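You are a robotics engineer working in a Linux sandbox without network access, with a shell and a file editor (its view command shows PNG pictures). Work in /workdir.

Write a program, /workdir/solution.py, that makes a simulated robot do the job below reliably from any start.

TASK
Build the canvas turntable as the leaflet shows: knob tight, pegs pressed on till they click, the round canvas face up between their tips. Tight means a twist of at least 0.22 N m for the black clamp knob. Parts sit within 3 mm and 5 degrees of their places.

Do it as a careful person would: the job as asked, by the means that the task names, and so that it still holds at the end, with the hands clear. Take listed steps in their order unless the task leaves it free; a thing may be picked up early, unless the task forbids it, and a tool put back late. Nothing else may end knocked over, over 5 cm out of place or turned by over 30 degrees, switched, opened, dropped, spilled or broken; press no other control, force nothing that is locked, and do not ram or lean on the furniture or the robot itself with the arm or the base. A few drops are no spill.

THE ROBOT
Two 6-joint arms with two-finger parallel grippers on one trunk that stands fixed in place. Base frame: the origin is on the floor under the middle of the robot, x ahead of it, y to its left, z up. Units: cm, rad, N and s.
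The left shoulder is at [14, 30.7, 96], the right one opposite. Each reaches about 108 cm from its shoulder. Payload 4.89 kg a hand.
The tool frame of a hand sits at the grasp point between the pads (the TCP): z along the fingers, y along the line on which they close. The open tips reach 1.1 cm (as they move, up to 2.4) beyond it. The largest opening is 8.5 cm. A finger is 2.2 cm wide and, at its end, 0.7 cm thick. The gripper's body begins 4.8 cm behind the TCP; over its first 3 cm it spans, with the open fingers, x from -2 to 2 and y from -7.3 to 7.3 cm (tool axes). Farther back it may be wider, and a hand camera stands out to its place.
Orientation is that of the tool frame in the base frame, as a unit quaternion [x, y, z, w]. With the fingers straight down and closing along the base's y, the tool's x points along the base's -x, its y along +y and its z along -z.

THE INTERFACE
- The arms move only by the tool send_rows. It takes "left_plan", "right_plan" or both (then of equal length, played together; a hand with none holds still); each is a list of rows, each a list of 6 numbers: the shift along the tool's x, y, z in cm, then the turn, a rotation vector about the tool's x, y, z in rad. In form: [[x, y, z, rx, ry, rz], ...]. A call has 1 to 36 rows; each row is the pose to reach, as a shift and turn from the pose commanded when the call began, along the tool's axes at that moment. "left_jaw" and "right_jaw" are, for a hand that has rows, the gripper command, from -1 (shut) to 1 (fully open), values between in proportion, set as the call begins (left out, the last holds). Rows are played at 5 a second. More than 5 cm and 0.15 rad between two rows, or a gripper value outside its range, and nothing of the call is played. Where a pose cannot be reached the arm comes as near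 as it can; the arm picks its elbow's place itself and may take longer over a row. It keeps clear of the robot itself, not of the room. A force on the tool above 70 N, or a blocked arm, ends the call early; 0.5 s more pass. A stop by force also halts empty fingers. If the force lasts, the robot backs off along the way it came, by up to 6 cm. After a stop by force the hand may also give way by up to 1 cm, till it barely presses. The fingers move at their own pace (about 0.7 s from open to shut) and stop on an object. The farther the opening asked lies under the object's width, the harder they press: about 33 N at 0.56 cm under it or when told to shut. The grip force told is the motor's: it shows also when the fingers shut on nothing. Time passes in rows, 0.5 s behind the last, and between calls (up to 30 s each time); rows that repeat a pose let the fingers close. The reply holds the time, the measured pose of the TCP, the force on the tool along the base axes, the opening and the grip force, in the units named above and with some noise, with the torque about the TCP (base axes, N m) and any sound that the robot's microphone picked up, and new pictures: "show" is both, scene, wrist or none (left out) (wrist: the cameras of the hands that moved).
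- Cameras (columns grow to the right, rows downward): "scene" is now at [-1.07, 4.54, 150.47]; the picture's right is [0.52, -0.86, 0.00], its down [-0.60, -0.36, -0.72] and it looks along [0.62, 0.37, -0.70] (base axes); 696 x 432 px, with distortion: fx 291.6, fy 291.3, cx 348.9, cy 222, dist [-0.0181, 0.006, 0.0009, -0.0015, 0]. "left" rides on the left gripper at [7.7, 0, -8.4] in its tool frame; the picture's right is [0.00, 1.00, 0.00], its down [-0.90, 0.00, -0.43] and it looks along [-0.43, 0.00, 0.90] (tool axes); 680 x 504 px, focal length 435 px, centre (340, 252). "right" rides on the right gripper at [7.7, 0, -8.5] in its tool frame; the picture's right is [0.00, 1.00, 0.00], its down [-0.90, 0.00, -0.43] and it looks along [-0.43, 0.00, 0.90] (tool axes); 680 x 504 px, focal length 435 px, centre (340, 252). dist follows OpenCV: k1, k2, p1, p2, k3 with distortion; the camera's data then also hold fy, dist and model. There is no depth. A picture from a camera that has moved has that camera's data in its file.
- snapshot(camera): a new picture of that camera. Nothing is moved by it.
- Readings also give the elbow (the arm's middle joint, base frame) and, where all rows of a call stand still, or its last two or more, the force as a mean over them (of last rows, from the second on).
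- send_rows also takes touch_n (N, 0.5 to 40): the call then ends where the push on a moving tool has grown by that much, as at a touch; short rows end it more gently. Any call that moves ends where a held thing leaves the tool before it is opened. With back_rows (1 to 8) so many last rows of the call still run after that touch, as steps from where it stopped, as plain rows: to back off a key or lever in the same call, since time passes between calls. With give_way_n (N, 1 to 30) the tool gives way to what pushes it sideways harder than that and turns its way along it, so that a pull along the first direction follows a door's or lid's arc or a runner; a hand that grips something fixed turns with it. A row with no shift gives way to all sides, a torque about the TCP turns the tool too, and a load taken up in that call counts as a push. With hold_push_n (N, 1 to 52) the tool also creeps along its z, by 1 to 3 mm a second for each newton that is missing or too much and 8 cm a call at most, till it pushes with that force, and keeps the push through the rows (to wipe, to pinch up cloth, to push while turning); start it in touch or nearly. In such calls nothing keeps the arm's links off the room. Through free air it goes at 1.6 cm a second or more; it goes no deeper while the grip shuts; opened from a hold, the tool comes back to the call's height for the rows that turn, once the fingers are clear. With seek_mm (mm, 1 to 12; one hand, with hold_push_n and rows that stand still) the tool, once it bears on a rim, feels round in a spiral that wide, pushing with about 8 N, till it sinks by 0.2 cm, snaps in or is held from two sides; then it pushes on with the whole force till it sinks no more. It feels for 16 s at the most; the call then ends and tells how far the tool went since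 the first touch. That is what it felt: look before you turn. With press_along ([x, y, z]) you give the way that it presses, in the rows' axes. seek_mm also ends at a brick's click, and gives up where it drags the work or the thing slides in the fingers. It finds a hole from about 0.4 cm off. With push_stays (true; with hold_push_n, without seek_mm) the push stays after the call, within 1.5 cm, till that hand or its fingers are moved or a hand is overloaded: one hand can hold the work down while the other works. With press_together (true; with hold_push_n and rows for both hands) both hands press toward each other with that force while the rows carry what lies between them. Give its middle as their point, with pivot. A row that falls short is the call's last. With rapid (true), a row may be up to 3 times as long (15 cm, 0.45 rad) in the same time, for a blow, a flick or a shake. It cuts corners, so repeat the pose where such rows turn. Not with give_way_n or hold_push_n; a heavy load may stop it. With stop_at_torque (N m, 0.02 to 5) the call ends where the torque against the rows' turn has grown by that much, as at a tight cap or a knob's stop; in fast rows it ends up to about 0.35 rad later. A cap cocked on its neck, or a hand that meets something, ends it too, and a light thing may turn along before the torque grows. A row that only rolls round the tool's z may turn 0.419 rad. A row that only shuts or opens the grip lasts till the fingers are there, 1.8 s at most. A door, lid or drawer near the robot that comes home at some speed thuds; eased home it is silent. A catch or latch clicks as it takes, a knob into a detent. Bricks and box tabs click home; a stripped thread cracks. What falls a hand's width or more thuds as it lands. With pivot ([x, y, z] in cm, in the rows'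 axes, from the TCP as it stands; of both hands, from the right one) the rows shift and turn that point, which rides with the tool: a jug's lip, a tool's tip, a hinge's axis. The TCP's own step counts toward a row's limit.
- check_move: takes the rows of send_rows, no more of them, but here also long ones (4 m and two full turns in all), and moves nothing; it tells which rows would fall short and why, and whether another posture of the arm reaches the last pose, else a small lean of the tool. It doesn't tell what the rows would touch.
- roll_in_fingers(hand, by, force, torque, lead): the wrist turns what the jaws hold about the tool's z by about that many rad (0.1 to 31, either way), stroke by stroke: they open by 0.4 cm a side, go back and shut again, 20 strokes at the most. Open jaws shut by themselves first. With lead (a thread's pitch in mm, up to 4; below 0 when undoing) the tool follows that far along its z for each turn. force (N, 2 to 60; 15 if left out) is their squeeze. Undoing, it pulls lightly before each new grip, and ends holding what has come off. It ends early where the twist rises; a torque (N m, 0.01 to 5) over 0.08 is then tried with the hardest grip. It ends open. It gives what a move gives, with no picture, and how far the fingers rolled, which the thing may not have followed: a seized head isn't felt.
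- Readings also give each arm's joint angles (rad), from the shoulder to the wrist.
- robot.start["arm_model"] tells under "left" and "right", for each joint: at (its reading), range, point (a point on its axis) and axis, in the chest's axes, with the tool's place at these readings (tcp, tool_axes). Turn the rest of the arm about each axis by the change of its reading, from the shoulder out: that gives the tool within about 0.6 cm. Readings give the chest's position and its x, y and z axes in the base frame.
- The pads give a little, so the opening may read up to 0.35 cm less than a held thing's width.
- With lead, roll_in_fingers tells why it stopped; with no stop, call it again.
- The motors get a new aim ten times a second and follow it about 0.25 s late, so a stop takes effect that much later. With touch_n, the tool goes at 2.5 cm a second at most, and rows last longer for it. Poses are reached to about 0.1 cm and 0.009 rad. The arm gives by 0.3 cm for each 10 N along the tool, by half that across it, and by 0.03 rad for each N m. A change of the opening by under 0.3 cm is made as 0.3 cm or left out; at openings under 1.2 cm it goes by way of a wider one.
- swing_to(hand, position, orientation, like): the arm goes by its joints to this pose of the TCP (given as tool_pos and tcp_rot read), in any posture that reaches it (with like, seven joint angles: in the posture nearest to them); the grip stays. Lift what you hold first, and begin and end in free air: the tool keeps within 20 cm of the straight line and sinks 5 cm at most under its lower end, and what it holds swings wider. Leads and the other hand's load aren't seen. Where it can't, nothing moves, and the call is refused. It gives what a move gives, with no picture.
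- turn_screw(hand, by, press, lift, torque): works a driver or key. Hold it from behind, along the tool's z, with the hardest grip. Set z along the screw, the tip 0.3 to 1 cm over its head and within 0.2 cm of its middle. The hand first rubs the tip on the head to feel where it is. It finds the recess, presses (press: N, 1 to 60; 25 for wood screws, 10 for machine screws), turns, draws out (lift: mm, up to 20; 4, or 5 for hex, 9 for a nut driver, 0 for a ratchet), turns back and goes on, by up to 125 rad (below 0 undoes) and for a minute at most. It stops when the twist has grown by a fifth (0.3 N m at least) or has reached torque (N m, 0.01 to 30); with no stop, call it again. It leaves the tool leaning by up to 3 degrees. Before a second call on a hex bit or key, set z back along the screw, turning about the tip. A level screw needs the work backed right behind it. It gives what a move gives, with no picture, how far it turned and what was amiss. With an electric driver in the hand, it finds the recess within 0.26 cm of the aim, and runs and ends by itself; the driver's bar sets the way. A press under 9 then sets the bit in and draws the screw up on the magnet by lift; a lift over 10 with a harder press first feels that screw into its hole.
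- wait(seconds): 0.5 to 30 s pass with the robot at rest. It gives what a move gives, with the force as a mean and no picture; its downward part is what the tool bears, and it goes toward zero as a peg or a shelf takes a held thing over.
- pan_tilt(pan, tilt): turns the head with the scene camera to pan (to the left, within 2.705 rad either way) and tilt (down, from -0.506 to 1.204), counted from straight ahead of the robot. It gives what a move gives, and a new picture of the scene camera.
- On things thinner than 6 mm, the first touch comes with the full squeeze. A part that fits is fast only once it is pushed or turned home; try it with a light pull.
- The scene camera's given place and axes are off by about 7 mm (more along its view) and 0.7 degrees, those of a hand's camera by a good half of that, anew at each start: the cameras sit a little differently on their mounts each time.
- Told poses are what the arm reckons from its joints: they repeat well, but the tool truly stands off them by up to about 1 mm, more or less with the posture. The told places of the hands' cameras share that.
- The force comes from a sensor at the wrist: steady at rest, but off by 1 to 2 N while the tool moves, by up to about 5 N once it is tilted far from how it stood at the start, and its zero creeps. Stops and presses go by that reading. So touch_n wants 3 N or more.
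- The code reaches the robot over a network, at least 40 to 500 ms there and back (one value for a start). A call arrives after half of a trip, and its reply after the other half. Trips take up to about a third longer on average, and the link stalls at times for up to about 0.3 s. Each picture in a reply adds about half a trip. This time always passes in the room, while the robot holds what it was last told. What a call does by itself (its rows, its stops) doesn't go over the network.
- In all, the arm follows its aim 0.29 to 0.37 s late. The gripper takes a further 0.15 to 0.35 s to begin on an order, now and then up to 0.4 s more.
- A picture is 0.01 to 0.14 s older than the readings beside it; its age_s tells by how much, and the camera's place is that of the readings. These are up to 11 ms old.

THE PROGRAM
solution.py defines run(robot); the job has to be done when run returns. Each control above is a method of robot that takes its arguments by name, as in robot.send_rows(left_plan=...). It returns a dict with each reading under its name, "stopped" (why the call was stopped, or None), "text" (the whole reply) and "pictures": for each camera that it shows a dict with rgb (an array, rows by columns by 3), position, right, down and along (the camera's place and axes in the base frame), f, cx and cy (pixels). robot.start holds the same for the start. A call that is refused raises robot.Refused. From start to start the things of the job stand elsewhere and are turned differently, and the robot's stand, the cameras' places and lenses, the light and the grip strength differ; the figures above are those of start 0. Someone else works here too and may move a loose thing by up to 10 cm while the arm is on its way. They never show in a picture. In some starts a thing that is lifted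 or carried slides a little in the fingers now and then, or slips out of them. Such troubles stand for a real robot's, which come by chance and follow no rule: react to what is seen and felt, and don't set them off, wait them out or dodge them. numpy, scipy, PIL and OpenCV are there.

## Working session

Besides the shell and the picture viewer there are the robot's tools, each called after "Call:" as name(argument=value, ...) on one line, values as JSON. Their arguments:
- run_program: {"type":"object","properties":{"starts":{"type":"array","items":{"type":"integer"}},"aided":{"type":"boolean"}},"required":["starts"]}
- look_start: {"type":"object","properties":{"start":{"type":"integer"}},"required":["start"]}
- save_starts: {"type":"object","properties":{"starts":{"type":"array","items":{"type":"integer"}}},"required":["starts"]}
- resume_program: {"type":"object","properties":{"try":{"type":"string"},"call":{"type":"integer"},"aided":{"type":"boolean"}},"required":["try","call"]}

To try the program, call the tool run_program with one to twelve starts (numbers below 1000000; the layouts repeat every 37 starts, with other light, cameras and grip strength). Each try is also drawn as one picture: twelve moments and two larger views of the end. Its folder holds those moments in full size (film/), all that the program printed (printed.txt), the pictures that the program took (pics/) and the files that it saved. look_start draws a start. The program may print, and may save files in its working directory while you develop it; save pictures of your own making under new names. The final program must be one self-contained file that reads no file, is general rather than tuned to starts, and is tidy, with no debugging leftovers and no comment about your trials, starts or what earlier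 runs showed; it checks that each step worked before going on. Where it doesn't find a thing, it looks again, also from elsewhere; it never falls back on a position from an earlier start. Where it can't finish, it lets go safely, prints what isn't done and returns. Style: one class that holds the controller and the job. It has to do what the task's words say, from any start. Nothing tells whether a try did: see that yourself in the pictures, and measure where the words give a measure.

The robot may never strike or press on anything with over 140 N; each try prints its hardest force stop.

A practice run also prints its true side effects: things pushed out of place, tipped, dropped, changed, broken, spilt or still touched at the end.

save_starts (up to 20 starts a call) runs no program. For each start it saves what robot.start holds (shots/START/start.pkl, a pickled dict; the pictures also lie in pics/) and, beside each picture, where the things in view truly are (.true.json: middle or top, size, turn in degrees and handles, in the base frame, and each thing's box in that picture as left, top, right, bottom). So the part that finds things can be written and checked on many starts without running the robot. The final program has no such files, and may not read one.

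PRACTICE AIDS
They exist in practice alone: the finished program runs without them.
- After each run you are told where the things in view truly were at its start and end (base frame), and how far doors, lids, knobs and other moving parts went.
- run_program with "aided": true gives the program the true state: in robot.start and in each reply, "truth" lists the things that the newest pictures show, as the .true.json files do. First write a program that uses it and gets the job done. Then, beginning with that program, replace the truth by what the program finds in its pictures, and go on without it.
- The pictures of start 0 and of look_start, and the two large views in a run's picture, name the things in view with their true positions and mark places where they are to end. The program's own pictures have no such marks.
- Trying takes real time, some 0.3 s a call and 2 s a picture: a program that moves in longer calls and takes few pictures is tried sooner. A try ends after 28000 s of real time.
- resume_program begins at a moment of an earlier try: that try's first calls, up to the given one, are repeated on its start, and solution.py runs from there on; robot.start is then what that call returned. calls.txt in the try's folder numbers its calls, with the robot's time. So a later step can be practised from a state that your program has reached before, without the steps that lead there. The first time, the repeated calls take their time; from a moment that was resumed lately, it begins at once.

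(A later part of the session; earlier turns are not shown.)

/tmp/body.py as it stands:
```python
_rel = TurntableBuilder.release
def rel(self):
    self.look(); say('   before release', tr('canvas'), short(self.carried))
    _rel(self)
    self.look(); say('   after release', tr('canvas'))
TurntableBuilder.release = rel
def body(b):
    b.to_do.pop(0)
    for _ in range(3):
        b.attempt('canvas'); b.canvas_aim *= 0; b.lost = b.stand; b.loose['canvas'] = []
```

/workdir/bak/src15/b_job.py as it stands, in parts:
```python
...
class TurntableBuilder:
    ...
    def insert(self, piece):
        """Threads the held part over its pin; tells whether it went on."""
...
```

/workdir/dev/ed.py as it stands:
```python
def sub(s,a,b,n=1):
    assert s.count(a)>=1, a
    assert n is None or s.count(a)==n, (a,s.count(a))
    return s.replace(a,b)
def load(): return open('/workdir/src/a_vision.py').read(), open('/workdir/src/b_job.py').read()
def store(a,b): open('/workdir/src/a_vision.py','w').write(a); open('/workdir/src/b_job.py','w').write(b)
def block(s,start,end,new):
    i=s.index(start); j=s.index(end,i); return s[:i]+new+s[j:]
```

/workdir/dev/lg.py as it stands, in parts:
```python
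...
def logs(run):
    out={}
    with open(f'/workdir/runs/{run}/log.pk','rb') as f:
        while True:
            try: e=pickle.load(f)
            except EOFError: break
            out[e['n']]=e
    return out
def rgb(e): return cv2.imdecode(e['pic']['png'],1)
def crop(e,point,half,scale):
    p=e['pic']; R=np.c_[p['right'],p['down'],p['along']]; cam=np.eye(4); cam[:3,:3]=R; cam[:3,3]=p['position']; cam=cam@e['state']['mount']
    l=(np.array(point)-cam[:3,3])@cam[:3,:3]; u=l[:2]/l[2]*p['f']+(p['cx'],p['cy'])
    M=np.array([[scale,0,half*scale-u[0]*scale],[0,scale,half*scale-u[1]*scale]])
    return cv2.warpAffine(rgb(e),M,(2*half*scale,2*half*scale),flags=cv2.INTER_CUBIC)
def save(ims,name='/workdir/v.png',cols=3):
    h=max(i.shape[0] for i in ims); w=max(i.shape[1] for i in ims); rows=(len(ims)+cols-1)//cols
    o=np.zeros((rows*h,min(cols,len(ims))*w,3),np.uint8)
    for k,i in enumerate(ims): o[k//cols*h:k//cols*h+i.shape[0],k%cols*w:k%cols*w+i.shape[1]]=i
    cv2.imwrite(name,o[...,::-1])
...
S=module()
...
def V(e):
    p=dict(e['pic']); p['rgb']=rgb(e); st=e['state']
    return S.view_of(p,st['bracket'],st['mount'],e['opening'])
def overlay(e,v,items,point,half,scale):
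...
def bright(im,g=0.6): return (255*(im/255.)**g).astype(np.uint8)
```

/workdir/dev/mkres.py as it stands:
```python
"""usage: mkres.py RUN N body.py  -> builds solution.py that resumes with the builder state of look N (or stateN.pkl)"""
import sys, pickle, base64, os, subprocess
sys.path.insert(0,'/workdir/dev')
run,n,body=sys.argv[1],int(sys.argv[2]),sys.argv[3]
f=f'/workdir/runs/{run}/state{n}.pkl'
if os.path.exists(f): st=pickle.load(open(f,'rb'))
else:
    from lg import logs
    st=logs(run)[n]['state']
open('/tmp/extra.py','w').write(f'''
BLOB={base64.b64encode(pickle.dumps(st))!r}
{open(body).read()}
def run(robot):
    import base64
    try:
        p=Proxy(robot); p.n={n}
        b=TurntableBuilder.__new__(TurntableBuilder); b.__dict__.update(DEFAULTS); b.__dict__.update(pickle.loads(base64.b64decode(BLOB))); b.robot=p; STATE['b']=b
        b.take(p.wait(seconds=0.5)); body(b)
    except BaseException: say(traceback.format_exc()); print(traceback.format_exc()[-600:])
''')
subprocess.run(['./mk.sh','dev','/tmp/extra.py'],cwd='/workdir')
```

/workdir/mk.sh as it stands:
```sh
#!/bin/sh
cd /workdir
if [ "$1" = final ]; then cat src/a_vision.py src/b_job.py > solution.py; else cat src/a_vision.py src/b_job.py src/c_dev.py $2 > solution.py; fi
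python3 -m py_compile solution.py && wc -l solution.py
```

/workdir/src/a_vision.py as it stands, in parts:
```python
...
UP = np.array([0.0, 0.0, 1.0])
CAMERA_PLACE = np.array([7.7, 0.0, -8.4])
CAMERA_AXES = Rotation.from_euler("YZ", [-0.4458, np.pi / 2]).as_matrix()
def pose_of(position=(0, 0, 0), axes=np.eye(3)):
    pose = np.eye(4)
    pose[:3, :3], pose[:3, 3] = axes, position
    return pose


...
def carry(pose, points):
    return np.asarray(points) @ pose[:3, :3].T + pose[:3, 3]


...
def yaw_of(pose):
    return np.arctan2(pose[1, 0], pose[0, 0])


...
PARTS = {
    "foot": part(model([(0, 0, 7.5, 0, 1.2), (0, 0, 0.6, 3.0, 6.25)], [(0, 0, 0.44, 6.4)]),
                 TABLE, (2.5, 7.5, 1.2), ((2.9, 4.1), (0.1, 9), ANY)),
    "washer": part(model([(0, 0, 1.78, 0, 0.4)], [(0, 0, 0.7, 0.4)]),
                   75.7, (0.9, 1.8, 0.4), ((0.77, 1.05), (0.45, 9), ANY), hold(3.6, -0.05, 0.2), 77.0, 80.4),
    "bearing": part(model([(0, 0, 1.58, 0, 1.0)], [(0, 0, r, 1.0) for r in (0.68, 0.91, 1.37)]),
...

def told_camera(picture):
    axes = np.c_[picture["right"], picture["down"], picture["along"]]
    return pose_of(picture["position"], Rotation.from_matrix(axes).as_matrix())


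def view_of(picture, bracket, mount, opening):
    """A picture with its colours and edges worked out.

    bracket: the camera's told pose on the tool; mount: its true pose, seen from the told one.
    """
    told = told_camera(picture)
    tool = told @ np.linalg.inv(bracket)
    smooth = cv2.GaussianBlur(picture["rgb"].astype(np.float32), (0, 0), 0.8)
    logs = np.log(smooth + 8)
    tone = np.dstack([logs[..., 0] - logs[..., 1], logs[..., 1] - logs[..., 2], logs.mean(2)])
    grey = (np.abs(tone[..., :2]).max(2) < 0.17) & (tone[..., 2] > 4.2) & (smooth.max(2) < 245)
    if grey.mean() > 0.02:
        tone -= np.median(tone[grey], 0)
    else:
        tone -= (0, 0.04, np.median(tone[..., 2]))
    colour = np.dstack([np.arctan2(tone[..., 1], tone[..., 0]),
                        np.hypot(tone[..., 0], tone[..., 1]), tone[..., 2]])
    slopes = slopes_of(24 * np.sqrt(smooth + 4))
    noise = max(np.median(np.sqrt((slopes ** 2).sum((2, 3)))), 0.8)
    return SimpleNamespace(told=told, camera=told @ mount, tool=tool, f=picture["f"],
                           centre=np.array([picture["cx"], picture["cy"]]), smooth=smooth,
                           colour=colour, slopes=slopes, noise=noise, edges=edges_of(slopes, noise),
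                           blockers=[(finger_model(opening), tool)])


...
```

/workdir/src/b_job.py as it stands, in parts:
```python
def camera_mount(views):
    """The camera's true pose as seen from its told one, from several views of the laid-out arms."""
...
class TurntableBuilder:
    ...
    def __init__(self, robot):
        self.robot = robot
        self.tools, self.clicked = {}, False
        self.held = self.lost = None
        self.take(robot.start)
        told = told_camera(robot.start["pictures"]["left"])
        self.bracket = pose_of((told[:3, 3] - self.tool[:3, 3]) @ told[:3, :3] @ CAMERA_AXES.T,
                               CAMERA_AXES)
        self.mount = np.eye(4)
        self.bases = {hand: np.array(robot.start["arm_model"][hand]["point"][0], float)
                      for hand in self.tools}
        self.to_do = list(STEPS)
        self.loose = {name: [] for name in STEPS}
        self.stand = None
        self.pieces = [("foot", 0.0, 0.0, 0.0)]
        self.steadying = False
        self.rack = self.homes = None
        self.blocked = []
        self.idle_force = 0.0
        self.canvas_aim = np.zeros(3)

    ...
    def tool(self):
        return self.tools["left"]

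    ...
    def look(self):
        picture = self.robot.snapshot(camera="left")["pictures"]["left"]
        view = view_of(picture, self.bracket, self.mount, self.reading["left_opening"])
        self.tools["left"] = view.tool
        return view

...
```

```bash
cd /workdir; cat > dev/c12.py <<'E'
import sys,glob,os; sys.path.insert(0,'/workdir/dev')
from lg import *
from scipy.spatial.transform import Rotation
for run in sys.argv[1:]:
    L=logs(run); A=[];B=[]
    for i,(k,e) in enumerate(L.items()):
        st=e['state']; p=e['pic']; tool=st['tools']['left']; cam=S.told_camera(p)
        d=np.linalg.inv(tool)@cam
        if i<12 and run==sys.argv[1]: print(run,k,e['where'][:25],d[:3,3],'yaw',round(np.degrees(S.yaw_of(tool))), tool[:3,3])
        A.append(np.c_[tool[:3,:3],np.eye(3)]); B.append(cam[:3,3]-tool[:3,3])
    A=np.vstack(A);B=np.concatenate(B)
    x=np.linalg.lstsq(A,B,rcond=None)[0]; x1=np.linalg.lstsq(A[:,:3],B,rcond=None)[0]
    print(run,'tool-frame',x[:3],'world',x[3:],'rms',np.std(A@x-B).round(3),'max',np.abs(A@x-B).max().round(3),'| only tool',x1,np.std(A[:,:3]@x1-B).round(3), st['bracket'][:3,3], 'mount', st['mount'][:3,3])
E
python3 dev/c12.py 016_start51 016_start45 016_start49 014_start39 014_start40 014_start44 014_start46
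```

```text
016_start51 3 overlook<find_foot [ 7.54 -0.08 -8.38] yaw -131 [ 47.53  54.66 110.25]
016_start51 5 overlook<survey [ 7.51 -0.04 -8.37] yaw -160 [ 74.28  27.49 110.14]
016_start51 7 overlook<survey [ 7.56 -0.12 -8.36] yaw -126 [ 46.64  64.89 110.19]
016_start51 9 calibrate<survey [ 7.54 -0.09 -8.34] yaw -126 [45.87 58.76 97.34]
016_start51 11 calibrate<survey [ 7.72 -0.12 -8.35] yaw -52 [39.57 63.7  99.33]
016_start51 13 calibrate<survey [ 7.84  0.04 -8.36] yaw 17 [36.67 63.89 88.28]
016_start51 15 calibrate<survey [ 7.63 -0.13 -8.35] yaw -115 [39.94 67.09 84.3 ]
016_start51 17 calibrate<survey [ 7.56  0.08 -8.34] yaw 159 [39.98 64.07 91.31]
016_start51 19 calibrate<survey [ 7.71  0.13 -8.35] yaw 90 [29.97 64.68 97.34]
016_start51 22 find<grasp<add [ 7.65 -0.13 -8.37] yaw -76 [43.08 82.41 88.37]
016_start51 24 grasp<add<attempt [ 7.72 -0.14 -8.36] yaw -75 [43.48 80.58 81.43]
016_start51 28 add<attempt [ 7.71 -0.14 -8.34] yaw -75 [43.38 80.46 81.95]
016_start51 tool-frame [ 7.69 -0.   -8.46] world [ 0.14  0.02 -0.11] rms 0.017 max 0.065 | only tool [ 7.58  0.   -8.35] 0.051 [ 7.51  0.01 -8.37] mount [-0.14 -0.12  0.03]
016_start45 tool-frame [ 7.69 -0.   -8.45] world [-0.02  0.14 -0.1 ] rms 0.017 max 0.053 | only tool [ 7.67  0.11 -8.35] 0.051 [ 7.72  0.13 -8.35] mount [ 0.01 -0.05 -0.  ]
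016_start49 tool-frame [ 7.69  0.   -8.46] world [-0.11 -0.12 -0.12] rms 0.018 max 0.072 | only tool [ 7.79 -0.07 -8.34] 0.056 [ 7.78 -0.15 -8.34] mount [-0.31  0.28 -0.08]
014_start39 tool-frame [ 7.69  0.01 -8.45] world [-0.12 -0.06 -0.11] rms 0.017 max 0.061 | only tool [ 7.79 -0.01 -8.36] 0.05 [ 7.81 -0.06 -8.35] mount [-0.24  0.18  0.19]
014_start40 tool-frame [ 7.69  0.   -8.46] world [ 0.17  0.03 -0.14] rms 0.017 max 0.049 | only tool [ 7.56 -0.01 -8.33] 0.063 [ 7.51 -0.02 -8.31] mount [ 0.26  0.11 -0.99]
014_start44 tool-frame [ 7.69 -0.   -8.46] world [ 0.01  0.17 -0.12] rms 0.018 max 0.065 | only tool [ 7.64  0.13 -8.33] 0.051 [ 7.68  0.2  -8.33] mount [ 0.09 -0.05 -0.68]
014_start46 tool-frame [ 7.68 -0.   -8.46] world [ 0.04  0.1  -0.09] rms 0.017 max 0.048 | only tool [ 7.62  0.07 -8.37] 0.035 [ 7.64  0.12 -8.34] mount [-0.37 -0.18  0.44]
```

```bash
cd /workdir; grep -n "bracket\|CAMERA_PLACE\|CAMERA_AXES\|told_camera" src/*.py dev/lg.py; python3 - <<'E'
import sys; sys.path.insert(0,'dev')
from ed import *
a,b=load()
a=sub(a,'''CAMERA_PLACE = np.array([7.7, 0.0, -8.4])''','''CAMERA_PLACE = np.array([7.69, 0.0, -8.455])''')
a=block(a,'def told_camera(picture):','    smooth = cv2.GaussianBlur(picture["rgb"]','''def view_of(picture, offset, mount, opening):
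    """A picture of the left hand's camera, with its colours and edges worked out.

    offset: how far the camera's told places lie off the tool's readings; mount: the camera's true
    pose, seen from the told one.
    """
    axes = Rotation.from_matrix(np.c_[picture["right"], picture["down"], picture["along"]]).as_matrix()
    told = pose_of(picture["position"] - offset, axes)
    tool = told @ np.linalg.inv(pose_of(CAMERA_PLACE, CAMERA_AXES))
''')
b=block(b,'''        told = told_camera(robot.start''','''        self.mount = np.eye(4)''','''        self.offset = robot.start["pictures"]["left"]["position"] - carry(self.tool, CAMERA_PLACE)
''')
b=sub(b,'view_of(picture, self.bracket,','view_of(picture, self.offset,')
store(a,b)
c=open('dev/lg.py').read()
c=sub(c,'''    return S.view_of(p,st['bracket'],st['mount'],e['opening'])''','''    convert(st)
    return S.view_of(p,st['offset'],st['mount'],e['opening'])
def convert(st):
    if 'offset' not in st:
        st['offset']=(st['bracket'][:3,3]-S.CAMERA_PLACE)*(-1,1,-1)
        st['mount']=S.pose_of(S.CAMERA_AXES.T@(0,0,-st['offset'][2]))@st['mount']
    if st.get('held') is not None and not hasattr(st['held'],'hold'): st['held'].hold=S.PARTS[st['held'].name].hold
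    return st''')
c=sub(c,"cam[:3,3]=p['position'];","cam[:3,3]=p['position']-convert(e['state'])['offset'];")
open('dev/lg.py','w').write(c)
c=open('dev/mkres.py').read()
c=sub(c,"open('/tmp/extra.py','w')","from lg import convert\nconvert(st)\nopen('/tmp/extra.py','w')")
open('dev/mkres.py','w').write(c)
E
cat > dev/c13.py <<'E'
import sys,glob,os; sys.path.insert(0,'/workdir/dev')
from lg import *
# calibrate again in the new frame, and compare measured places with the truth
for run in sys.argv[1:]:
    L=logs(run); es=[e for e in L.values() if e['where'].startswith('calibrate')][:6]
    vs=[V(e) for e in es]
    for v in vs: v.camera=v.told
    m,err=S.camera_mount(vs)
    last=list(L.values())[-1]['state']; convert(last)
    d=[np.linalg.inv(e['state']['tools']['left'])@V(e).tool for e in list(L.values())[::5]]
    print(run,'offset',last['offset'],'mount',m[:3,3],'old',last['mount'][:3,3],round(err,2),'max tool diff',np.abs([x[:3,3] for x in d]).max(0))
E
python3 dev/c13.py 016_start51 016_start45 016_start49 014_start40
```

```text
src/a_vision.py:19:CAMERA_PLACE = np.array([7.7, 0.0, -8.4])
src/a_vision.py:20:CAMERA_AXES = Rotation.from_euler("YZ", [-0.4458, np.pi / 2]).as_matrix()
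src/a_vision.py:98:    return pose_of(point + height * UP - ahead * unit(heading) - axes @ CAMERA_PLACE, axes)
src/a_vision.py:275:def told_camera(picture):
src/a_vision.py:280:def view_of(picture, bracket, mount, opening):
src/a_vision.py:283:    bracket: the camera's told pose on the tool; mount: its true pose, seen from the told one.
src/a_vision.py:285:    told = told_camera(picture)
src/a_vision.py:286:    tool = told @ np.linalg.inv(bracket)
src/b_job.py:55:        told = told_camera(robot.start["pictures"]["left"])
src/b_job.py:56:        self.bracket = pose_of((told[:3, 3] - self.tool[:3, 3]) @ told[:3, :3] @ CAMERA_AXES.T,
src/b_job.py:57:                               CAMERA_AXES)
src/b_job.py:171:        view = view_of(picture, self.bracket, self.mount, self.reading["left_opening"])
dev/lg.py:30:    return S.view_of(p,st['bracket'],st['mount'],e['opening'])
016_start51 offset [ 0.18  0.01 -0.08] mount [-0.14 -0.15  0.1 ] old [-0.14 -0.16  0.1 ] 0.11 max tool diff [0.06 0.06 0.06]
016_start45 offset [-0.03  0.13 -0.11] mount [ 0.01 -0.1   0.1 ] old [ 0.01 -0.1   0.1 ] 0.18 max tool diff [0.04 0.06 0.04]
016_start49 offset [-0.09 -0.15 -0.12] mount [-0.32  0.23  0.03] old [-0.31  0.23  0.03] 0.13 max tool diff [0.04 0.07 0.04]
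014_start40 offset [ 0.18 -0.02 -0.14] mount [ 0.26  0.05 -0.87] old [ 0.26  0.05 -0.86] 0.2 max tool diff [0.06 0.07 0.03]
```

```bash
cd /workdir; python3 dev/mkres.py 017_start51 296 /tmp/body.py
```

```text
1663 solution.py
```

Call:
resume_program(try="017_start51", call=296, aided=true)

```text
start 51: the program ran to its end; ended at 841 s after 93 calls; force stops 0; side effects: none; picture: runs/019_start51/film.png
truly, at the start (base frame, cm): turntable foot middle [61.7, 45.5, 77.2], turned -40.0 degrees; bronze thrust washer middle [43.5, 80.3, 75.9], turned -47.0 degrees; ball bearing middle [73.5, 34.6, 75.4], turned -49.0 degrees; aluminium platter middle [52.7, 72.1, 78.7], turned -27.0 degrees; purple turntable arm middle [32.7, 69.2, 76.6], turned 43.0 degrees; purple turntable arm middle [36.4, 65.3, 76.6], turned -137.0 degrees; purple turntable arm middle [40.1, 61.3, 76.6], turned -137.0 degrees; purple turntable arm middle [43.8, 57.4, 76.6], turned 43.0 degrees; yellow clamp ring middle [78.6, 28.7, 75.5], turned -49.0 degrees; round blank canvas middle [89.3, 36.2, 79.7], turned -49.0 degrees; black clamp knob middle [84.3, 22.0, 75.8], turned -49.0 degrees; orange canvas peg middle [68.4, 29.0, 77.2], turned -49.0 degrees; orange canvas peg middle [71.9, 24.9, 77.2], turned -49.0 degrees; orange canvas peg middle [75.4, 20.8, 77.2], turned -49.0 degrees; orange canvas peg middle [78.9, 16.7, 77.2], turned -49.0 degrees; arm board middle [44.4, 69.1, 75.4], turned -47.0 degrees
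truly, at the end (base frame, cm): turntable foot middle [61.7, 45.5, 77.2], turned -40.0 degrees; aluminium platter middle [61.7, 45.5, 81.4], turned -36.0 degrees; purple turntable arm middle [57.1, 48.8, 82.1], turned 144.0 degrees; purple turntable arm middle [58.4, 40.9, 82.1], turned -124.0 degrees; round blank canvas middle [61.6, 45.4, 86.6], turned -61.0 degrees; orange canvas peg middle [66.5, 52.1, 84.4], turned 5.0 degrees; orange canvas peg middle [55.0, 50.3, 84.4], turned -82.0 degrees; orange canvas peg middle [57.0, 38.7, 84.4], turned 10.0 degrees; orange canvas peg middle [68.3, 40.6, 84.4], turned -77.0 degrees; canvas board middle [83.6, 31.3, 76.4], turned -49.0 degrees; turntable leaflet middle [89.1, 68.6, 87.3], turned -46.0 degrees
canvas@324 canvas@356 canvas@389
```

```bash
cd /workdir; grep "release \[\|canvas_offset ()\|=====" runs/019_start51/trace.txt | cut -c1-220
```

```text
   before release [([61.6, 45.5, 86.6], -63.0, 0)] P[61.53 45.55 85.92] yaw22.5 tilt0.6
   after release [([61.6, 45.5, 86.6], -63.0, 0)]
    canvas_offset () -> [-0.11 -0.07  0.  ] sup [0.7  0.62] ([([61.6, 45.5, 86.6], -63.0, 0)], [([66.6, 52.1, 84.4], 5.0, 1), ([55.0, 50.4, 84.4], -83.0, 1), ([56.9, 38.7, 84.4], 10.0, 0), ([68.3, 40.6, 84.4], -78.0, 1)]
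===== canvas@324
    canvas_offset () -> [-0.1  -0.07  0.  ] sup [0.72 0.64] ([([61.6, 45.5, 86.6], -63.0, 0)], [([66.6, 52.1, 84.4], 5.0, 1), ([55.0, 50.4, 84.4], -83.0, 1), ([56.9, 38.7, 84.4], 10.0, 0), ([68.3, 40.6, 84.4], -78.0, 1)]
   before release [([61.6, 45.4, 86.7], -62.0, 1)] P[61.53 45.53 85.98] yaw22.7 tilt0.6
   after release [([61.6, 45.4, 86.6], -62.0, 0)]
    canvas_offset () -> [-0.14 -0.02  0.  ] sup [0.62 0.67] ([([61.6, 45.4, 86.6], -62.0, 0)], [([66.5, 52.1, 84.4], 5.0, 2), ([55.0, 50.3, 84.4], -83.0, 2), ([56.9, 38.7, 84.4], 10.0, 1), ([68.3, 40.6, 84.4], -77.0, 2)]
===== canvas@356
    canvas_offset () -> [-0.14 -0.01  0.  ] sup [0.66 0.66] ([([61.6, 45.4, 86.6], -62.0, 0)], [([66.5, 52.1, 84.4], 5.0, 2), ([55.0, 50.3, 84.4], -83.0, 2), ([56.9, 38.7, 84.4], 10.0, 1), ([68.3, 40.6, 84.4], -77.0, 2)]
   before release [([61.6, 45.4, 86.6], -61.0, 0)] P[61.55 45.5  85.92] yaw22.8 tilt0.4
   after release [([61.6, 45.4, 86.6], -61.0, 0)]
    canvas_offset () -> [-0.11 -0.06  0.  ] sup [0.62 0.62] ([([61.6, 45.4, 86.6], -61.0, 0)], [([66.5, 52.1, 84.4], 5.0, 2), ([55.0, 50.3, 84.4], -82.0, 1), ([57.0, 38.7, 84.4], 10.0, 1), ([68.3, 40.6, 84.4], -77.0, 2)]
===== canvas@389
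```

```bash
cd /workdir; ./mk.sh dev; cp -r src bak/src20
```

```text
1643 solution.py
```

Call:
run_program(starts=[41,52,53,54,55,56,57,59], aided=true)

```text
start 41: the program ran to its end; ended at 622 s after 323 calls; force stops 0; side effects: none; picture: runs/020_start41/film.png
truly, at the start (base frame, cm): turntable foot middle [59.8, 50.9, 77.2], turned -49.0 degrees; bronze thrust washer middle [42.6, 80.4, 75.9], turned -42.0 degrees; ball bearing middle [71.6, 32.9, 75.4], turned -41.0 degrees; aluminium platter middle [52.4, 73.0, 78.7], turned -22.0 degrees; purple turntable arm middle [32.8, 68.4, 76.6], turned 48.0 degrees; purple turntable arm middle [36.8, 64.8, 76.6], turned -132.0 degrees; purple turntable arm middle [40.8, 61.2, 76.6], turned -132.0 degrees; purple turntable arm middle [44.8, 57.6, 76.6], turned 48.0 degrees; yellow clamp ring middle [77.5, 27.8, 75.5], turned -41.0 degrees; round blank canvas middle [86.9, 36.8, 79.7], turned -41.0 degrees; black clamp knob middle [84.1, 22.1, 75.8], turned -41.0 degrees; orange canvas peg middle [67.4, 26.6, 77.2], turned -41.0 degrees; orange canvas peg middle [71.5, 23.1, 77.2], turned -41.0 degrees; orange canvas peg middle [75.6, 19.5, 77.2], turned -41.0 degrees; orange canvas peg middle [79.6, 16.0, 77.2], turned -41.0 degrees; arm board middle [44.5, 69.3, 75.4], turned -42.0 degrees
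truly, at the end (base frame, cm): turntable foot middle [59.8, 50.9, 77.2], turned -49.0 degrees; aluminium platter middle [59.8, 50.9, 81.5], turned -30.0 degrees; purple turntable arm middle [54.9, 53.8, 82.1], turned 149.0 degrees; purple turntable arm middle [57.0, 46.0, 82.1], turned -118.0 degrees; round blank canvas middle [60.0, 50.8, 86.6], turned -57.0 degrees; orange canvas peg middle [64.1, 58.1, 84.4], turned 19.0 degrees; orange canvas peg middle [52.7, 55.1, 84.4], turned -76.0 degrees; orange canvas peg middle [55.8, 43.7, 84.4], turned 28.0 degrees; orange canvas peg middle [67.0, 46.7, 84.4], turned -63.0 degrees; turntable leaflet middle [84.2, 76.0, 87.3], turned -34.0 degrees; arm board middle [44.5, 69.3, 75.4], turned -42.0 degrees; canvas board middle [82.0, 31.1, 76.4], turned -41.0 degrees
truly, parts that move: berry bottle lid turns from 0 (shut) to 150 (open) degrees: 0 at the start, 0 to 0 on the way, 0 at the end; violet bottle lid turns from 0 (shut) to 150 (open) degrees: 0 at the start, 0 to 0 on the way, 0 at the end
washer@36 bearing@55 platter@71 arm@87 arm@103 arm@119 arm@135 ring@152 knob@210 peg@234 peg@257 peg@276 peg@298 canvas@323 The turntable is built.

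start 52: the program ran to its end; ended at 765 s after 323 calls; force stops 0; side effects: none; picture: runs/020_start52/film.png
truly, at the start (base frame, cm): turntable foot middle [59.0, 47.5, 77.2], turned -21.0 degrees; bronze thrust washer middle [42.4, 82.0, 75.9], turned -42.0 degrees; ball bearing middle [72.8, 32.5, 75.4], turned -45.0 degrees; aluminium platter middle [52.1, 74.5, 78.7], turned -22.0 degrees; purple turntable arm middle [32.4, 70.1, 76.6], turned 48.0 degrees; purple turntable arm middle [36.4, 66.5, 76.6], turned -132.0 degrees; purple turntable arm middle [40.4, 62.8, 76.6], turned -132.0 degrees; purple turntable arm middle [44.4, 59.2, 76.6], turned 48.0 degrees; yellow clamp ring middle [78.4, 27.0, 75.5], turned -45.0 degrees; round blank canvas middle [88.4, 35.3, 79.7], turned -45.0 degrees; black clamp knob middle [84.5, 20.8, 75.8], turned -45.0 degrees; orange canvas peg middle [68.2, 26.6, 77.2], turned -45.0 degrees; orange canvas peg middle [72.0, 22.8, 77.2], turned -45.0 degrees; orange canvas peg middle [75.8, 18.9, 77.2], turned -45.0 degrees; orange canvas peg middle [79.6, 15.1, 77.2], turned -45.0 degrees; arm board middle [44.1, 70.9, 75.4], turned -42.0 degrees
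truly, at the end (base frame, cm): turntable foot middle [59.0, 47.5, 77.2], turned -21.0 degrees; aluminium platter middle [58.9, 47.5, 81.4], turned -31.0 degrees; purple turntable arm middle [54.1, 50.4, 82.1], turned 149.0 degrees; purple turntable arm middle [56.0, 42.7, 82.1], turned -119.0 degrees; round blank canvas middle [58.9, 47.5, 86.6], turned -58.0 degrees; orange canvas peg middle [63.2, 54.6, 84.4], turned 16.0 degrees; orange canvas peg middle [51.9, 51.8, 84.4], turned -72.0 degrees; orange canvas peg middle [54.8, 40.4, 84.4], turned 21.0 degrees; orange canvas peg middle [65.9, 43.2, 84.4], turned -66.0 degrees; turntable leaflet middle [82.3, 73.5, 87.3], turned -45.0 degrees; canvas board middle [83.1, 30.0, 76.4], turned -45.0 degrees; arm board middle [44.1, 70.9, 75.4], turned -42.0 degrees
washer@38 bearing@58 platter@74 arm@90 arm@106 arm@122 arm@138 ring@154 knob@214 peg@235 peg@256 peg@277 peg@298 canvas@323 The turntable is built.

start 53: the program ran to its end; ended at 652 s after 318 calls; force stops 0; side effects: none; picture: runs/020_start53/film.png
truly, at the start (base frame, cm): turntable foot middle [64.1, 49.0, 77.2], turned -31.0 degrees; bronze thrust washer middle [39.9, 80.8, 75.9], turned -37.0 degrees; ball bearing middle [72.8, 32.3, 75.4], turned -48.0 degrees; aluminium platter middle [50.4, 74.3, 78.7], turned -17.0 degrees; purple turntable arm middle [31.2, 67.9, 76.6], turned 53.0 degrees; purple turntable arm middle [35.6, 64.7, 76.6], turned -127.0 degrees; purple turntable arm middle [39.9, 61.5, 76.6], turned -127.0 degrees; purple turntable arm middle [44.2, 58.3, 76.6], turned 53.0 degrees; yellow clamp ring middle [78.0, 26.5, 75.5], turned -48.0 degrees; round blank canvas middle [88.4, 34.3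, 79.7], turned -48.0 degrees; black clamp knob middle [83.8, 20.0, 75.8], turned -48.0 degrees; orange canvas peg middle [67.8, 26.6, 77.2], turned -48.0 degrees; orange canvas peg middle [71.4, 22.6, 77.2], turned -48.0 degrees; orange canvas peg middle [75.0, 18.6, 77.2], turned -48.0 degrees; orange canvas peg middle [78.6, 14.6, 77.2], turned -48.0 degrees; arm board middle [42.8, 69.9, 75.4], turned -37.0 degrees
truly, at the end (base frame, cm): turntable foot middle [64.1, 49.0, 77.2], turned -31.0 degrees; aluminium platter middle [64.0, 49.0, 81.4], turned -31.0 degrees; purple turntable arm middle [59.2, 52.0, 82.1], turned 148.0 degrees; purple turntable arm middle [61.1, 44.2, 82.1], turned -119.0 degrees; round blank canvas middle [64.0, 48.9, 86.7], turned -58.0 degrees; orange canvas peg middle [68.3, 56.0, 84.4], turned 12.0 degrees; orange canvas peg middle [57.0, 53.3, 84.4], turned -75.0 degrees; orange canvas peg middle [59.8, 41.9, 84.4], turned 19.0 degrees; orange canvas peg middle [71.0, 44.7, 84.4], turned -70.0 degrees; turntable leaflet middle [88.5, 70.5, 87.3], turned -55.0 degrees; canvas board middle [82.9, 29.3, 76.4], turned -48.0 degrees
truly, parts that move: berry bottle lid turns from 0 (shut) to 150 (open) degrees: 0 at the start, 0 to 0 on the way, 0 at the end; violet bottle lid turns from 0 (shut) to 150 (open) degrees: 0 at the start, 0 to 0 on the way, 0 at the end
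washer@36 bearing@52 platter@68 arm@84 arm@100 arm@116 arm@132 ring@148 knob@205 peg@227 peg@248 peg@269 peg@291 canvas@318 The turntable is built.

start 54: the program ran to its end; ended at 846 s after 415 calls; force stops 0; side effects: none; picture: runs/020_start54/film.png
truly, at the start (base frame, cm): turntable foot middle [58.7, 47.3, 77.2], turned -82.0 degrees; ball bearing middle [73.2, 33.0, 75.4], turned -48.0 degrees; aluminium platter middle [52.0, 73.5, 78.7], turned -25.0 degrees; purple turntable arm middle [32.1, 70.1, 76.6], turned 45.0 degrees; purple turntable arm middle [35.9, 66.3, 76.6], turned -135.0 degrees; purple turntable arm middle [39.7, 62.4, 76.6], turned -135.0 degrees; purple turntable arm middle [43.5, 58.6, 76.6], turned 45.0 degrees; yellow clamp ring middle [78.4, 27.2, 75.5], turned -48.0 degrees; round blank canvas middle [88.8, 35.1, 79.7], turned -48.0 degrees; black clamp knob middle [84.3, 20.8, 75.8], turned -48.0 degrees; orange canvas peg middle [68.2, 27.2, 77.2], turned -48.0 degrees; orange canvas peg middle [71.9, 23.3, 77.2], turned -48.0 degrees; orange canvas peg middle [75.5, 19.3, 77.2], turned -48.0 degrees; orange canvas peg middle [79.1, 15.3, 77.2], turned -48.0 degrees; arm board middle [43.8, 70.4, 75.4], turned -45.0 degrees; teal bottle lid middle [83.4, -21.6, 77.8], turned to 0.0 degrees (shut 0.0, open 150.0)
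truly, at the end (base frame, cm): turntable foot middle [58.7, 47.3, 77.2], turned -82.0 degrees; aluminium platter middle [58.7, 47.3, 81.4], turned -30.0 degrees; purple turntable arm middle [53.8, 50.2, 82.1], turned 150.0 degrees; purple turntable arm middle [55.9, 42.4, 82.1], turned -118.0 degrees; round blank canvas middle [58.8, 47.3, 86.6], turned -55.0 degrees; orange canvas peg middle [62.8, 54.5, 84.4], turned -90.0 degrees; orange canvas peg middle [51.6, 51.4, 84.4], turned -73.0 degrees; orange canvas peg middle [54.7, 40.1, 84.4], turned -43.0 degrees; orange canvas peg middle [65.9, 43.2, 84.4], turned -108.0 degrees; turntable leaflet middle [75.3, 79.4, 87.3], turned -46.0 degrees; canvas board middle [83.3, 30.0, 76.4], turned -48.0 degrees; arm board middle [43.8, 70.4, 75.4], turned -45.0 degrees
truly, parts that move: teal bottle lid turns from 0 (shut) to 150 (open) degrees: 0 at the start, 0 to 0 on the way, 0 at the end; gold bottle lid turns from 0 (shut) to 150 (open) degrees: 0 at the start, 0 to 0 on the way, 0 at the end; berry bottle lid turns from 0 (shut) to 150 (open) degrees: 0 at the start, 0 to 0 on the way, 0 at the end
washer@38 bearing@54 platter@70 arm@89 arm@105 arm@123 arm@139 ring@155 knob@214 The peg slipped from the fingers.
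peg FAILED@224 peg@248 peg@268 The peg slipped from the fingers.
peg FAILED@277 peg FAILED@291 peg FAILED@299 peg FAILED@314 peg FAILED@320 peg@357 The peg slipped from the fingers.
peg FAILED@367 peg@390 canvas@415 The turntable is built.

start 55: the program ran to its end; ended at 634 s after 325 calls; force stops 0; side effects: none; picture: runs/020_start55/film.png
truly, at the start (base frame, cm): turntable foot middle [65.1, 48.4, 77.2], turned -57.0 degrees; bronze thrust washer middle [43.3, 80.3, 75.9], turned -46.0 degrees; ball bearing middle [71.2, 32.5, 75.4], turned -47.0 degrees; aluminium platter middle [52.5, 72.2, 78.7], turned -26.0 degrees; purple turntable arm middle [32.6, 69.0, 76.6], turned 44.0 degrees; purple turntable arm middle [36.4, 65.1, 76.6], turned -136.0 degrees; purple turntable arm middle [40.1, 61.2, 76.6], turned -136.0 degrees; purple turntable arm middle [43.9, 57.4, 76.6], turned 44.0 degrees; yellow clamp ring middle [76.6, 26.8, 75.5], turned -47.0 degrees; round blank canvas middle [86.9, 34.8, 79.7], turned -47.0 degrees; black clamp knob middle [82.5, 20.4, 75.8], turned -47.0 degrees; orange canvas peg middle [66.4, 26.8, 77.2], turned -47.0 degrees; orange canvas peg middle [70.0, 22.8, 77.2], turned -47.0 degrees; orange canvas peg middle [73.7, 18.9, 77.2], turned -47.0 degrees; orange canvas peg middle [77.4, 14.9, 77.2], turned -47.0 degrees; arm board middle [44.4, 69.1, 75.4], turned -46.0 degrees
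truly, at the end (base frame, cm): turntable foot middle [65.1, 48.5, 77.2], turned -57.0 degrees; aluminium platter middle [65.0, 48.5, 81.4], turned -32.0 degrees; purple turntable arm middle [60.2, 51.5, 82.1], turned 149.0 degrees; purple turntable arm middle [62.0, 43.7, 82.1], turned -120.0 degrees; round blank canvas middle [65.0, 48.4, 86.6], turned -59.0 degrees; orange canvas peg middle [69.4, 55.5, 84.4], turned 13.0 degrees; orange canvas peg middle [58.0, 52.8, 84.4], turned -75.0 degrees; orange canvas peg middle [60.8, 41.4, 84.4], turned 18.0 degrees; orange canvas peg middle [72.0, 44.1, 84.4], turned -70.0 degrees; turntable leaflet middle [80.5, 77.7, 87.3], turned -48.0 degrees; canvas board middle [81.4, 29.7, 76.4], turned -47.0 degrees
truly, parts that move: berry bottle lid turns from 0 (shut) to 150 (open) degrees: 0 at the start, 0 to 0 on the way, 0 at the end
washer@42 bearing@61 platter@77 arm@93 arm@109 arm@125 arm@141 ring@157 knob@213 peg@236 peg@258 peg@279 peg@300 canvas@325 The turntable is built.

start 56: the program ran to its end; ended at 662 s after 336 calls; force stops 0; side effects: none; picture: runs/020_start56/film.png
truly, at the start (base frame, cm): turntable foot middle [63.0, 51.3, 77.2], turned -51.0 degrees; bronze thrust washer middle [41.8, 79.5, 75.9], turned -39.0 degrees; ball bearing middle [74.2, 34.1, 75.4], turned -48.0 degrees; aluminium platter middle [52.0, 72.6, 78.7], turned -19.0 degrees; purple turntable arm middle [32.6, 67.0, 76.6], turned 51.0 degrees; purple turntable arm middle [36.8, 63.6, 76.6], turned -129.0 degrees; purple turntable arm middle [41.0, 60.2, 76.6], turned -129.0 degrees; purple turntable arm middle [45.2, 56.9, 76.6], turned 51.0 degrees; yellow clamp ring middle [79.3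, 28.3, 75.5], turned -48.0 degrees; round blank canvas middle [89.8, 36.0, 79.7], turned -48.0 degrees; black clamp knob middle [85.1, 21.8, 75.8], turned -48.0 degrees; orange canvas peg middle [69.2, 28.4, 77.2], turned -48.0 degrees; orange canvas peg middle [72.7, 24.4, 77.2], turned -48.0 degrees; orange canvas peg middle [76.3, 20.4, 77.2], turned -48.0 degrees; orange canvas peg middle [79.9, 16.4, 77.2], turned -48.0 degrees; arm board middle [44.3, 68.6, 75.4], turned -39.0 degrees
truly, at the end (base frame, cm): turntable foot middle [63.0, 51.3, 77.2], turned -51.0 degrees; aluminium platter middle [63.0, 51.3, 81.4], turned -29.0 degrees; purple turntable arm middle [58.1, 54.1, 82.1], turned 150.0 degrees; purple turntable arm middle [60.2, 46.3, 82.1], turned -117.0 degrees; round blank canvas middle [62.9, 51.3, 86.6], turned -56.0 degrees; orange canvas peg middle [67.0, 58.5, 84.4], turned 15.0 degrees; orange canvas peg middle [55.8, 55.4, 84.4], turned -75.0 degrees; orange canvas peg middle [59.1, 44.0, 84.4], turned 18.0 degrees; orange canvas peg middle [70.2, 47.2, 84.4], turned -71.0 degrees; turntable leaflet middle [80.8, 77.3, 87.3], turned -48.0 degrees; arm board middle [44.3, 68.6, 75.4], turned -39.0 degrees; canvas board middle [84.2, 31.1, 76.4], turned -48.0 degrees
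truly, parts that move: teal bottle lid turns from 0 (shut) to 150 (open) degrees: 0 at the start, 0 to 0 on the way, 0 at the end
washer@36 bearing@52 platter@70 arm@88 arm@104 arm@120 arm@136 ring@152 knob@209 peg@244 peg@265 peg@286 peg@310 canvas@336 The turntable is built.

start 57: the program ran to its end; ended at 343 s after 167 calls; force stops 0; side effects: none; picture: runs/020_start57/film.png
truly, at the start (base frame, cm): turntable foot middle [60.2, 54.5, 77.2], turned -58.0 degrees; bronze thrust washer middle [41.5, 81.5, 75.9], turned -45.0 degrees; ball bearing middle [72.6, 33.5, 75.4], turned -47.0 degrees; aluminium platter middle [50.9, 73.5, 78.7], turned -25.0 degrees; purple turntable arm middle [31.1, 70.1, 76.6], turned 45.0 degrees; purple turntable arm middle [34.9, 66.2, 76.6], turned -135.0 degrees; purple turntable arm middle [38.7, 62.4, 76.6], turned -135.0 degrees; purple turntable arm middle [42.5, 58.6, 76.6], turned 45.0 degrees; yellow clamp ring middle [77.9, 27.8, 75.5], turned -47.0 degrees; round blank canvas middle [88.3, 35.8, 79.7], turned -47.0 degrees; black clamp knob middle [83.8, 21.4, 75.8], turned -47.0 degrees; orange canvas peg middle [67.7, 27.8, 77.2], turned -47.0 degrees; orange canvas peg middle [71.4, 23.8, 77.2], turned -47.0 degrees; orange canvas peg middle [75.0, 19.8, 77.2], turned -47.0 degrees; orange canvas peg middle [78.7, 15.9, 77.2], turned -47.0 degrees; arm board middle [42.8, 70.3, 75.4], turned -45.0 degrees
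truly, at the end (base frame, cm): turntable foot middle [60.2, 54.5, 77.2], turned -58.0 degrees; aluminium platter middle [60.2, 54.5, 81.4], turned -30.0 degrees; purple turntable arm middle [30.9, 70.2, 76.6], turned 45.0 degrees; purple turntable arm middle [33.5, 67.6, 76.6], turned -126.0 degrees; purple turntable arm middle [57.3, 49.5, 82.1], turned -120.0 degrees; purple turntable arm middle [63.0, 59.5, 82.1], turned 61.0 degrees; yellow clamp ring middle [77.9, 27.8, 75.5], turned -47.0 degrees; round blank canvas middle [88.3, 35.8, 79.7], turned -47.0 degrees; black clamp knob middle [83.8, 21.4, 75.8], turned -47.0 degrees; orange canvas peg middle [67.7, 27.8, 77.2], turned -47.0 degrees; orange canvas peg middle [71.4, 23.8, 77.2], turned -47.0 degrees; orange canvas peg middle [75.0, 19.8, 77.2], turned -47.0 degrees; orange canvas peg middle [78.7, 15.9, 77.2], turned -47.0 degrees; arm board middle [42.8, 70.3, 75.4], turned -45.0 degrees
washer@38 bearing@57 platter@75 arm@91 arm@107 The arm slipped from the fingers.
arm FAILED@114 arm FAILED@123 arm FAILED@130 arm FAILED@137 arm FAILED@144 arm FAILED@151 arm FAILED@158 arm FAILED@165 Stopped: the arm won't go into its place. Not done: arm, arm, ring, knob, peg, peg, peg, peg, canvas.

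start 59: the program ran to its end; ended at 794 s after 369 calls; force stops 0; side effects: none; picture: runs/020_start59/film.png
truly, at the start (base frame, cm): turntable foot middle [66.7, 53.0, 77.2], turned -49.0 degrees; bronze thrust washer middle [41.1, 80.6, 75.9], turned -40.0 degrees; ball bearing middle [72.4, 33.2, 75.4], turned -47.0 degrees; aluminium platter middle [51.1, 73.4, 78.7], turned -20.0 degrees; purple turntable arm middle [31.6, 68.4, 76.6], turned 50.0 degrees; purple turntable arm middle [35.7, 64.9, 76.6], turned -130.0 degrees; purple turntable arm middle [39.8, 61.4, 76.6], turned -130.0 degrees; purple turntable arm middle [44.0, 57.9, 76.6], turned 50.0 degrees; yellow clamp ring middle [77.7, 27.4, 75.5], turned -47.0 degrees; round blank canvas middle [88.1, 35.4, 79.7], turned -47.0 degrees; black clamp knob middle [83.6, 21.0, 75.8], turned -47.0 degrees; orange canvas peg middle [67.5, 27.4, 77.2], turned -47.0 degrees; orange canvas peg middle [71.2, 23.4, 77.2], turned -47.0 degrees; orange canvas peg middle [74.9, 19.5, 77.2], turned -47.0 degrees; orange canvas peg middle [78.5, 15.5, 77.2], turned -47.0 degrees; arm board middle [43.3, 69.6, 75.4], turned -40.0 degrees
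truly, at the end (base frame, cm): turntable foot middle [66.6, 53.0, 77.2], turned -49.0 degrees; aluminium platter middle [66.6, 53.0, 81.4], turned -3.0 degrees; purple turntable arm middle [66.3, 47.4, 82.1], turned -91.0 degrees; purple turntable arm middle [61.0, 53.3, 82.1], turned 177.0 degrees; round blank canvas middle [66.6, 53.1, 86.6], turned -49.0 degrees; orange canvas peg middle [67.1, 61.3, 84.4], turned 41.0 degrees; orange canvas peg middle [58.4, 53.5, 84.4], turned -47.0 degrees; orange canvas peg middle [66.3, 44.8, 84.4], turned 46.0 degrees; orange canvas peg middle [74.8, 52.6, 84.4], turned -41.0 degrees; turntable leaflet middle [84.6, 75.7, 87.3], turned -57.0 degrees; canvas board middle [82.6, 30.3, 76.4], turned -47.0 degrees; arm board middle [43.3, 69.6, 75.4], turned -40.0 degrees
truly, parts that move: berry bottle lid turns from 0 (shut) to 150 (open) degrees: 0 at the start, 0 to 0 on the way, 0 at the end
washer@37 bearing@89 platter@114 arm@136 arm@152 arm@168 arm@184 ring@200 knob@258 peg@280 peg@302 peg@323 peg@344 canvas@369 The turntable is built.
```

```bash
cd /workdir; cut -c1-230 runs/020_start57/trace.txt | awk '/arm@107/{f=1} f' | sed 's/stopped in row/STOP/; s/<add<attempt//' | head -48
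```

```text
===== arm@107
    best_grasp (arm P[35.46 66.82 75.71] yaw-135.1 tilt0.0) -> (P[35.46 66.82 78.16] yaw-135.1 tilt0.0 1.37) sup [] 
#108 t238.5 travel<find<grasp n11 {'left_jaw': -0.15} l[37.08, 68.46, 88.18] F[0.2, -0.3, 0.3] Mz0.01 w3.64 j7 -0.264
#109 LOOK find<grasp<add
    find (arm) -> P[35.45 66.81 75.7 ] yaw-135.0 tilt0.0 sup [0.   0.   0.   0.83] ([34.9, 66.2, 76.6], -135.0, 0)
    best_grasp (arm P[35.45 66.81 75.7 ] yaw-135.0 tilt0.0) -> (P[35.45 66.81 78.15] yaw-135.0 tilt0.0 1.36) sup [] 
#110 t241.9 travel<grasp<add n7 {'left_jaw': -0.15} l[35.54, 66.76, 81.63] F[0.0, -0.2, 0.1] Mz0.0 w3.64 j7 -0.269
#111 LOOK grasp
#112 t245.4 move<grasp<add n9 {'touch_n': 5} l[35.47, 66.83, 78.18] F[0.0, -0.1, 0.0] Mz0.0 w3.64 j7 -0.271
#113 t247.0 set_opening<grasp<add n1 {'left_jaw': -1.0} l[35.47, 66.83, 78.18] F[0.0, 0.0, 0.2] Mz0.0 w2.2 j7 -0.272
    grasp (arm) -> True sup [0.   0.   0.83 0.86] 
#114 t249.2 move n7  l[35.47, 66.86, 82.13] F[-0.1, 0.2, -0.3] Mz-0.01 w0.0 j7 -0.271 STOP 7 (left hand): the held thing left the tool; the commanded pose is now the measured one
===== arm FAILED@114
#115 t252.4 travel<overlook<find n11 {'left_jaw': 1.0} l[35.8, 67.52, 110.18] F[-0.5, -0.6, -0.2] Mz-0.01 w8.52 j7 0.021
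#116 LOOK overlook<find<grasp
    best_grasp (arm P[33.98 68.2  75.72] yaw-125.7 tilt0.0) -> (P[33.98 68.2  78.17] yaw-125.7 tilt0.0 -0.24) sup [] 
#117 t256.3 travel<find<grasp n9 {'left_jaw': -0.15} l[35.26, 69.95, 88.31] F[0.3, -0.1, 0.2] Mz-0.01 w3.6 j7 -0.155
#118 LOOK find<grasp<add
    find (arm) -> P[33.97 68.22 75.7 ] yaw-125.7 tilt0.0 sup [0.   0.   0.   0.79] ([33.5, 67.5, 76.6], -126.0, 0)
    best_grasp (arm P[33.97 68.22 75.7 ] yaw-125.7 tilt0.0) -> (P[33.97 68.22 78.15] yaw-125.7 tilt0.0 -0.20) sup [] 
    make_room (arm P[33.97 68.22 75.7 ] yaw-125.7 tilt0.0) -> False sup [] 
#119 t259.7 travel<grasp<add n7 {'left_jaw': -0.15} l[33.99, 68.23, 81.65] F[0.0, 0.1, 0.2] Mz0.0 w3.6 j7 -0.166
#120 LOOK grasp
#121 t262.9 move<grasp<add n9 {'touch_n': 5} l[33.99, 68.27, 78.7] F[0.2, 0.2, 1.0] Mz-0.03 w3.6 j7 -0.164 STOP 8 (left hand): the force on the tool changed by as much as was asked; the commanded pose now li
#122 t264.5 move<grasp<add n3  l[34.0, 68.29, 78.83] F[0.0, -0.4, 0.1] Mz-0.02 w3.6 j7 -0.166
#123 t266.1 move<grasp<add n3  l[33.97, 68.25, 82.36] F[-0.1, -0.5, -0.6] Mz-0.01 w3.6 j7 -0.166
    grasp (arm) -> False sup [0.   0.   0.79 0.86] 
===== arm FAILED@123
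    best_grasp (arm P[33.97 68.22 75.7 ] yaw-125.7 tilt0.0) -> (P[33.97 68.22 78.15] yaw-125.7 tilt0.0 -0.20) sup [] 
#124 t268.5 travel<find<grasp n7 {'left_jaw': -0.15} l[35.25, 69.97, 88.18] F[0.0, 0.4, 0.6] Mz0.0 w3.6 j7 -0.154
#125 LOOK find<grasp<add
    find (arm) -> P[33.98 68.21 75.7 ] yaw-125.7 tilt0.0 sup [0.   0.   0.   0.81] ([33.5, 67.5, 76.6], -126.0, 0)
    best_grasp (arm P[33.98 68.21 75.7 ] yaw-125.7 tilt0.0) -> (P[33.98 68.21 78.15] yaw-125.7 tilt0.0 -0.20) sup [] 
    make_room (arm P[33.98 68.21 75.7 ] yaw-125.7 tilt0.0) -> False sup [] 
#126 t271.9 travel<grasp<add n7 {'left_jaw': -0.15} l[34.06, 68.26, 81.68] F[-0.1, -0.2, 0.6] Mz0.01 w3.6 j7 -0.161
#127 LOOK grasp
#128 t275.3 move<grasp<add n10 {'touch_n': 5} l[33.96, 68.23, 78.71] F[0.2, -0.1, 1.1] Mz-0.01 w3.6 j7 -0.162 STOP 9 (left hand): the force on the tool changed by as much as was asked; the commanded pose now li
#129 t276.9 move<grasp<add n3  l[33.99, 68.23, 78.82] F[0.1, -0.1, 0.3] Mz-0.02 w3.6 j7 -0.162
#130 t278.4 move<grasp<add n3  l[34.0, 68.25, 82.33] F[0.1, -0.5, -0.1] Mz-0.01 w3.6 j7 -0.162
    grasp (arm) -> False sup [0.   0.   0.81 0.88] 
===== arm FAILED@130
    best_grasp (arm P[33.98 68.21 75.7 ] yaw-125.7 tilt0.0) -> (P[33.98 68.21 78.15] yaw-125.7 tilt0.0 -0.20) sup [] 
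#131 t280.9 travel<find<grasp n7 {'left_jaw': -0.15} l[35.29, 69.99, 88.21] F[0.0, -0.3, 0.5] Mz0.02 w3.6 j7 -0.152
#132 LOOK find<grasp<add
    find (arm) -> P[33.99 68.2  75.7 ] yaw-125.7 tilt0.0 sup [0.51 0.   0.   0.79] ([33.5, 67.5, 76.6], -126.0, 0)
    best_grasp (arm P[33.99 68.2  75.7 ] yaw-125.7 tilt0.0) -> (P[33.99 68.2  78.15] yaw-125.7 tilt0.0 -0.18) sup [] 
    make_room (arm P[33.99 68.2  75.7 ] yaw-125.7 tilt0.0) -> False sup [] 
#133 t284.3 travel<grasp<add n7 {'left_jaw': -0.15} l[34.02, 68.2, 81.64] F[0.0, -0.2, 0.4] Mz-0.01 w3.6 j7 -0.164
```

```bash
cd /workdir; cat > /tmp/v.py <<'E'
import sys; sys.path.insert(0,'/workdir/dev')
from lg import *
L=logs('020_start57'); ks=[k for k in L if 107<k<131]; print(ks)
save([bright(crop(L[k],(33,68,76.5),130,1.5).astype(np.uint8)) if 0 else bright(cv2.resize(rgb(L[k]),None,fx=.7,fy=.7)) for k in ks[:6]],cols=3)
E
python3 /tmp/v.py
```

```text
[109, 111, 116, 118, 120, 125, 127]
```

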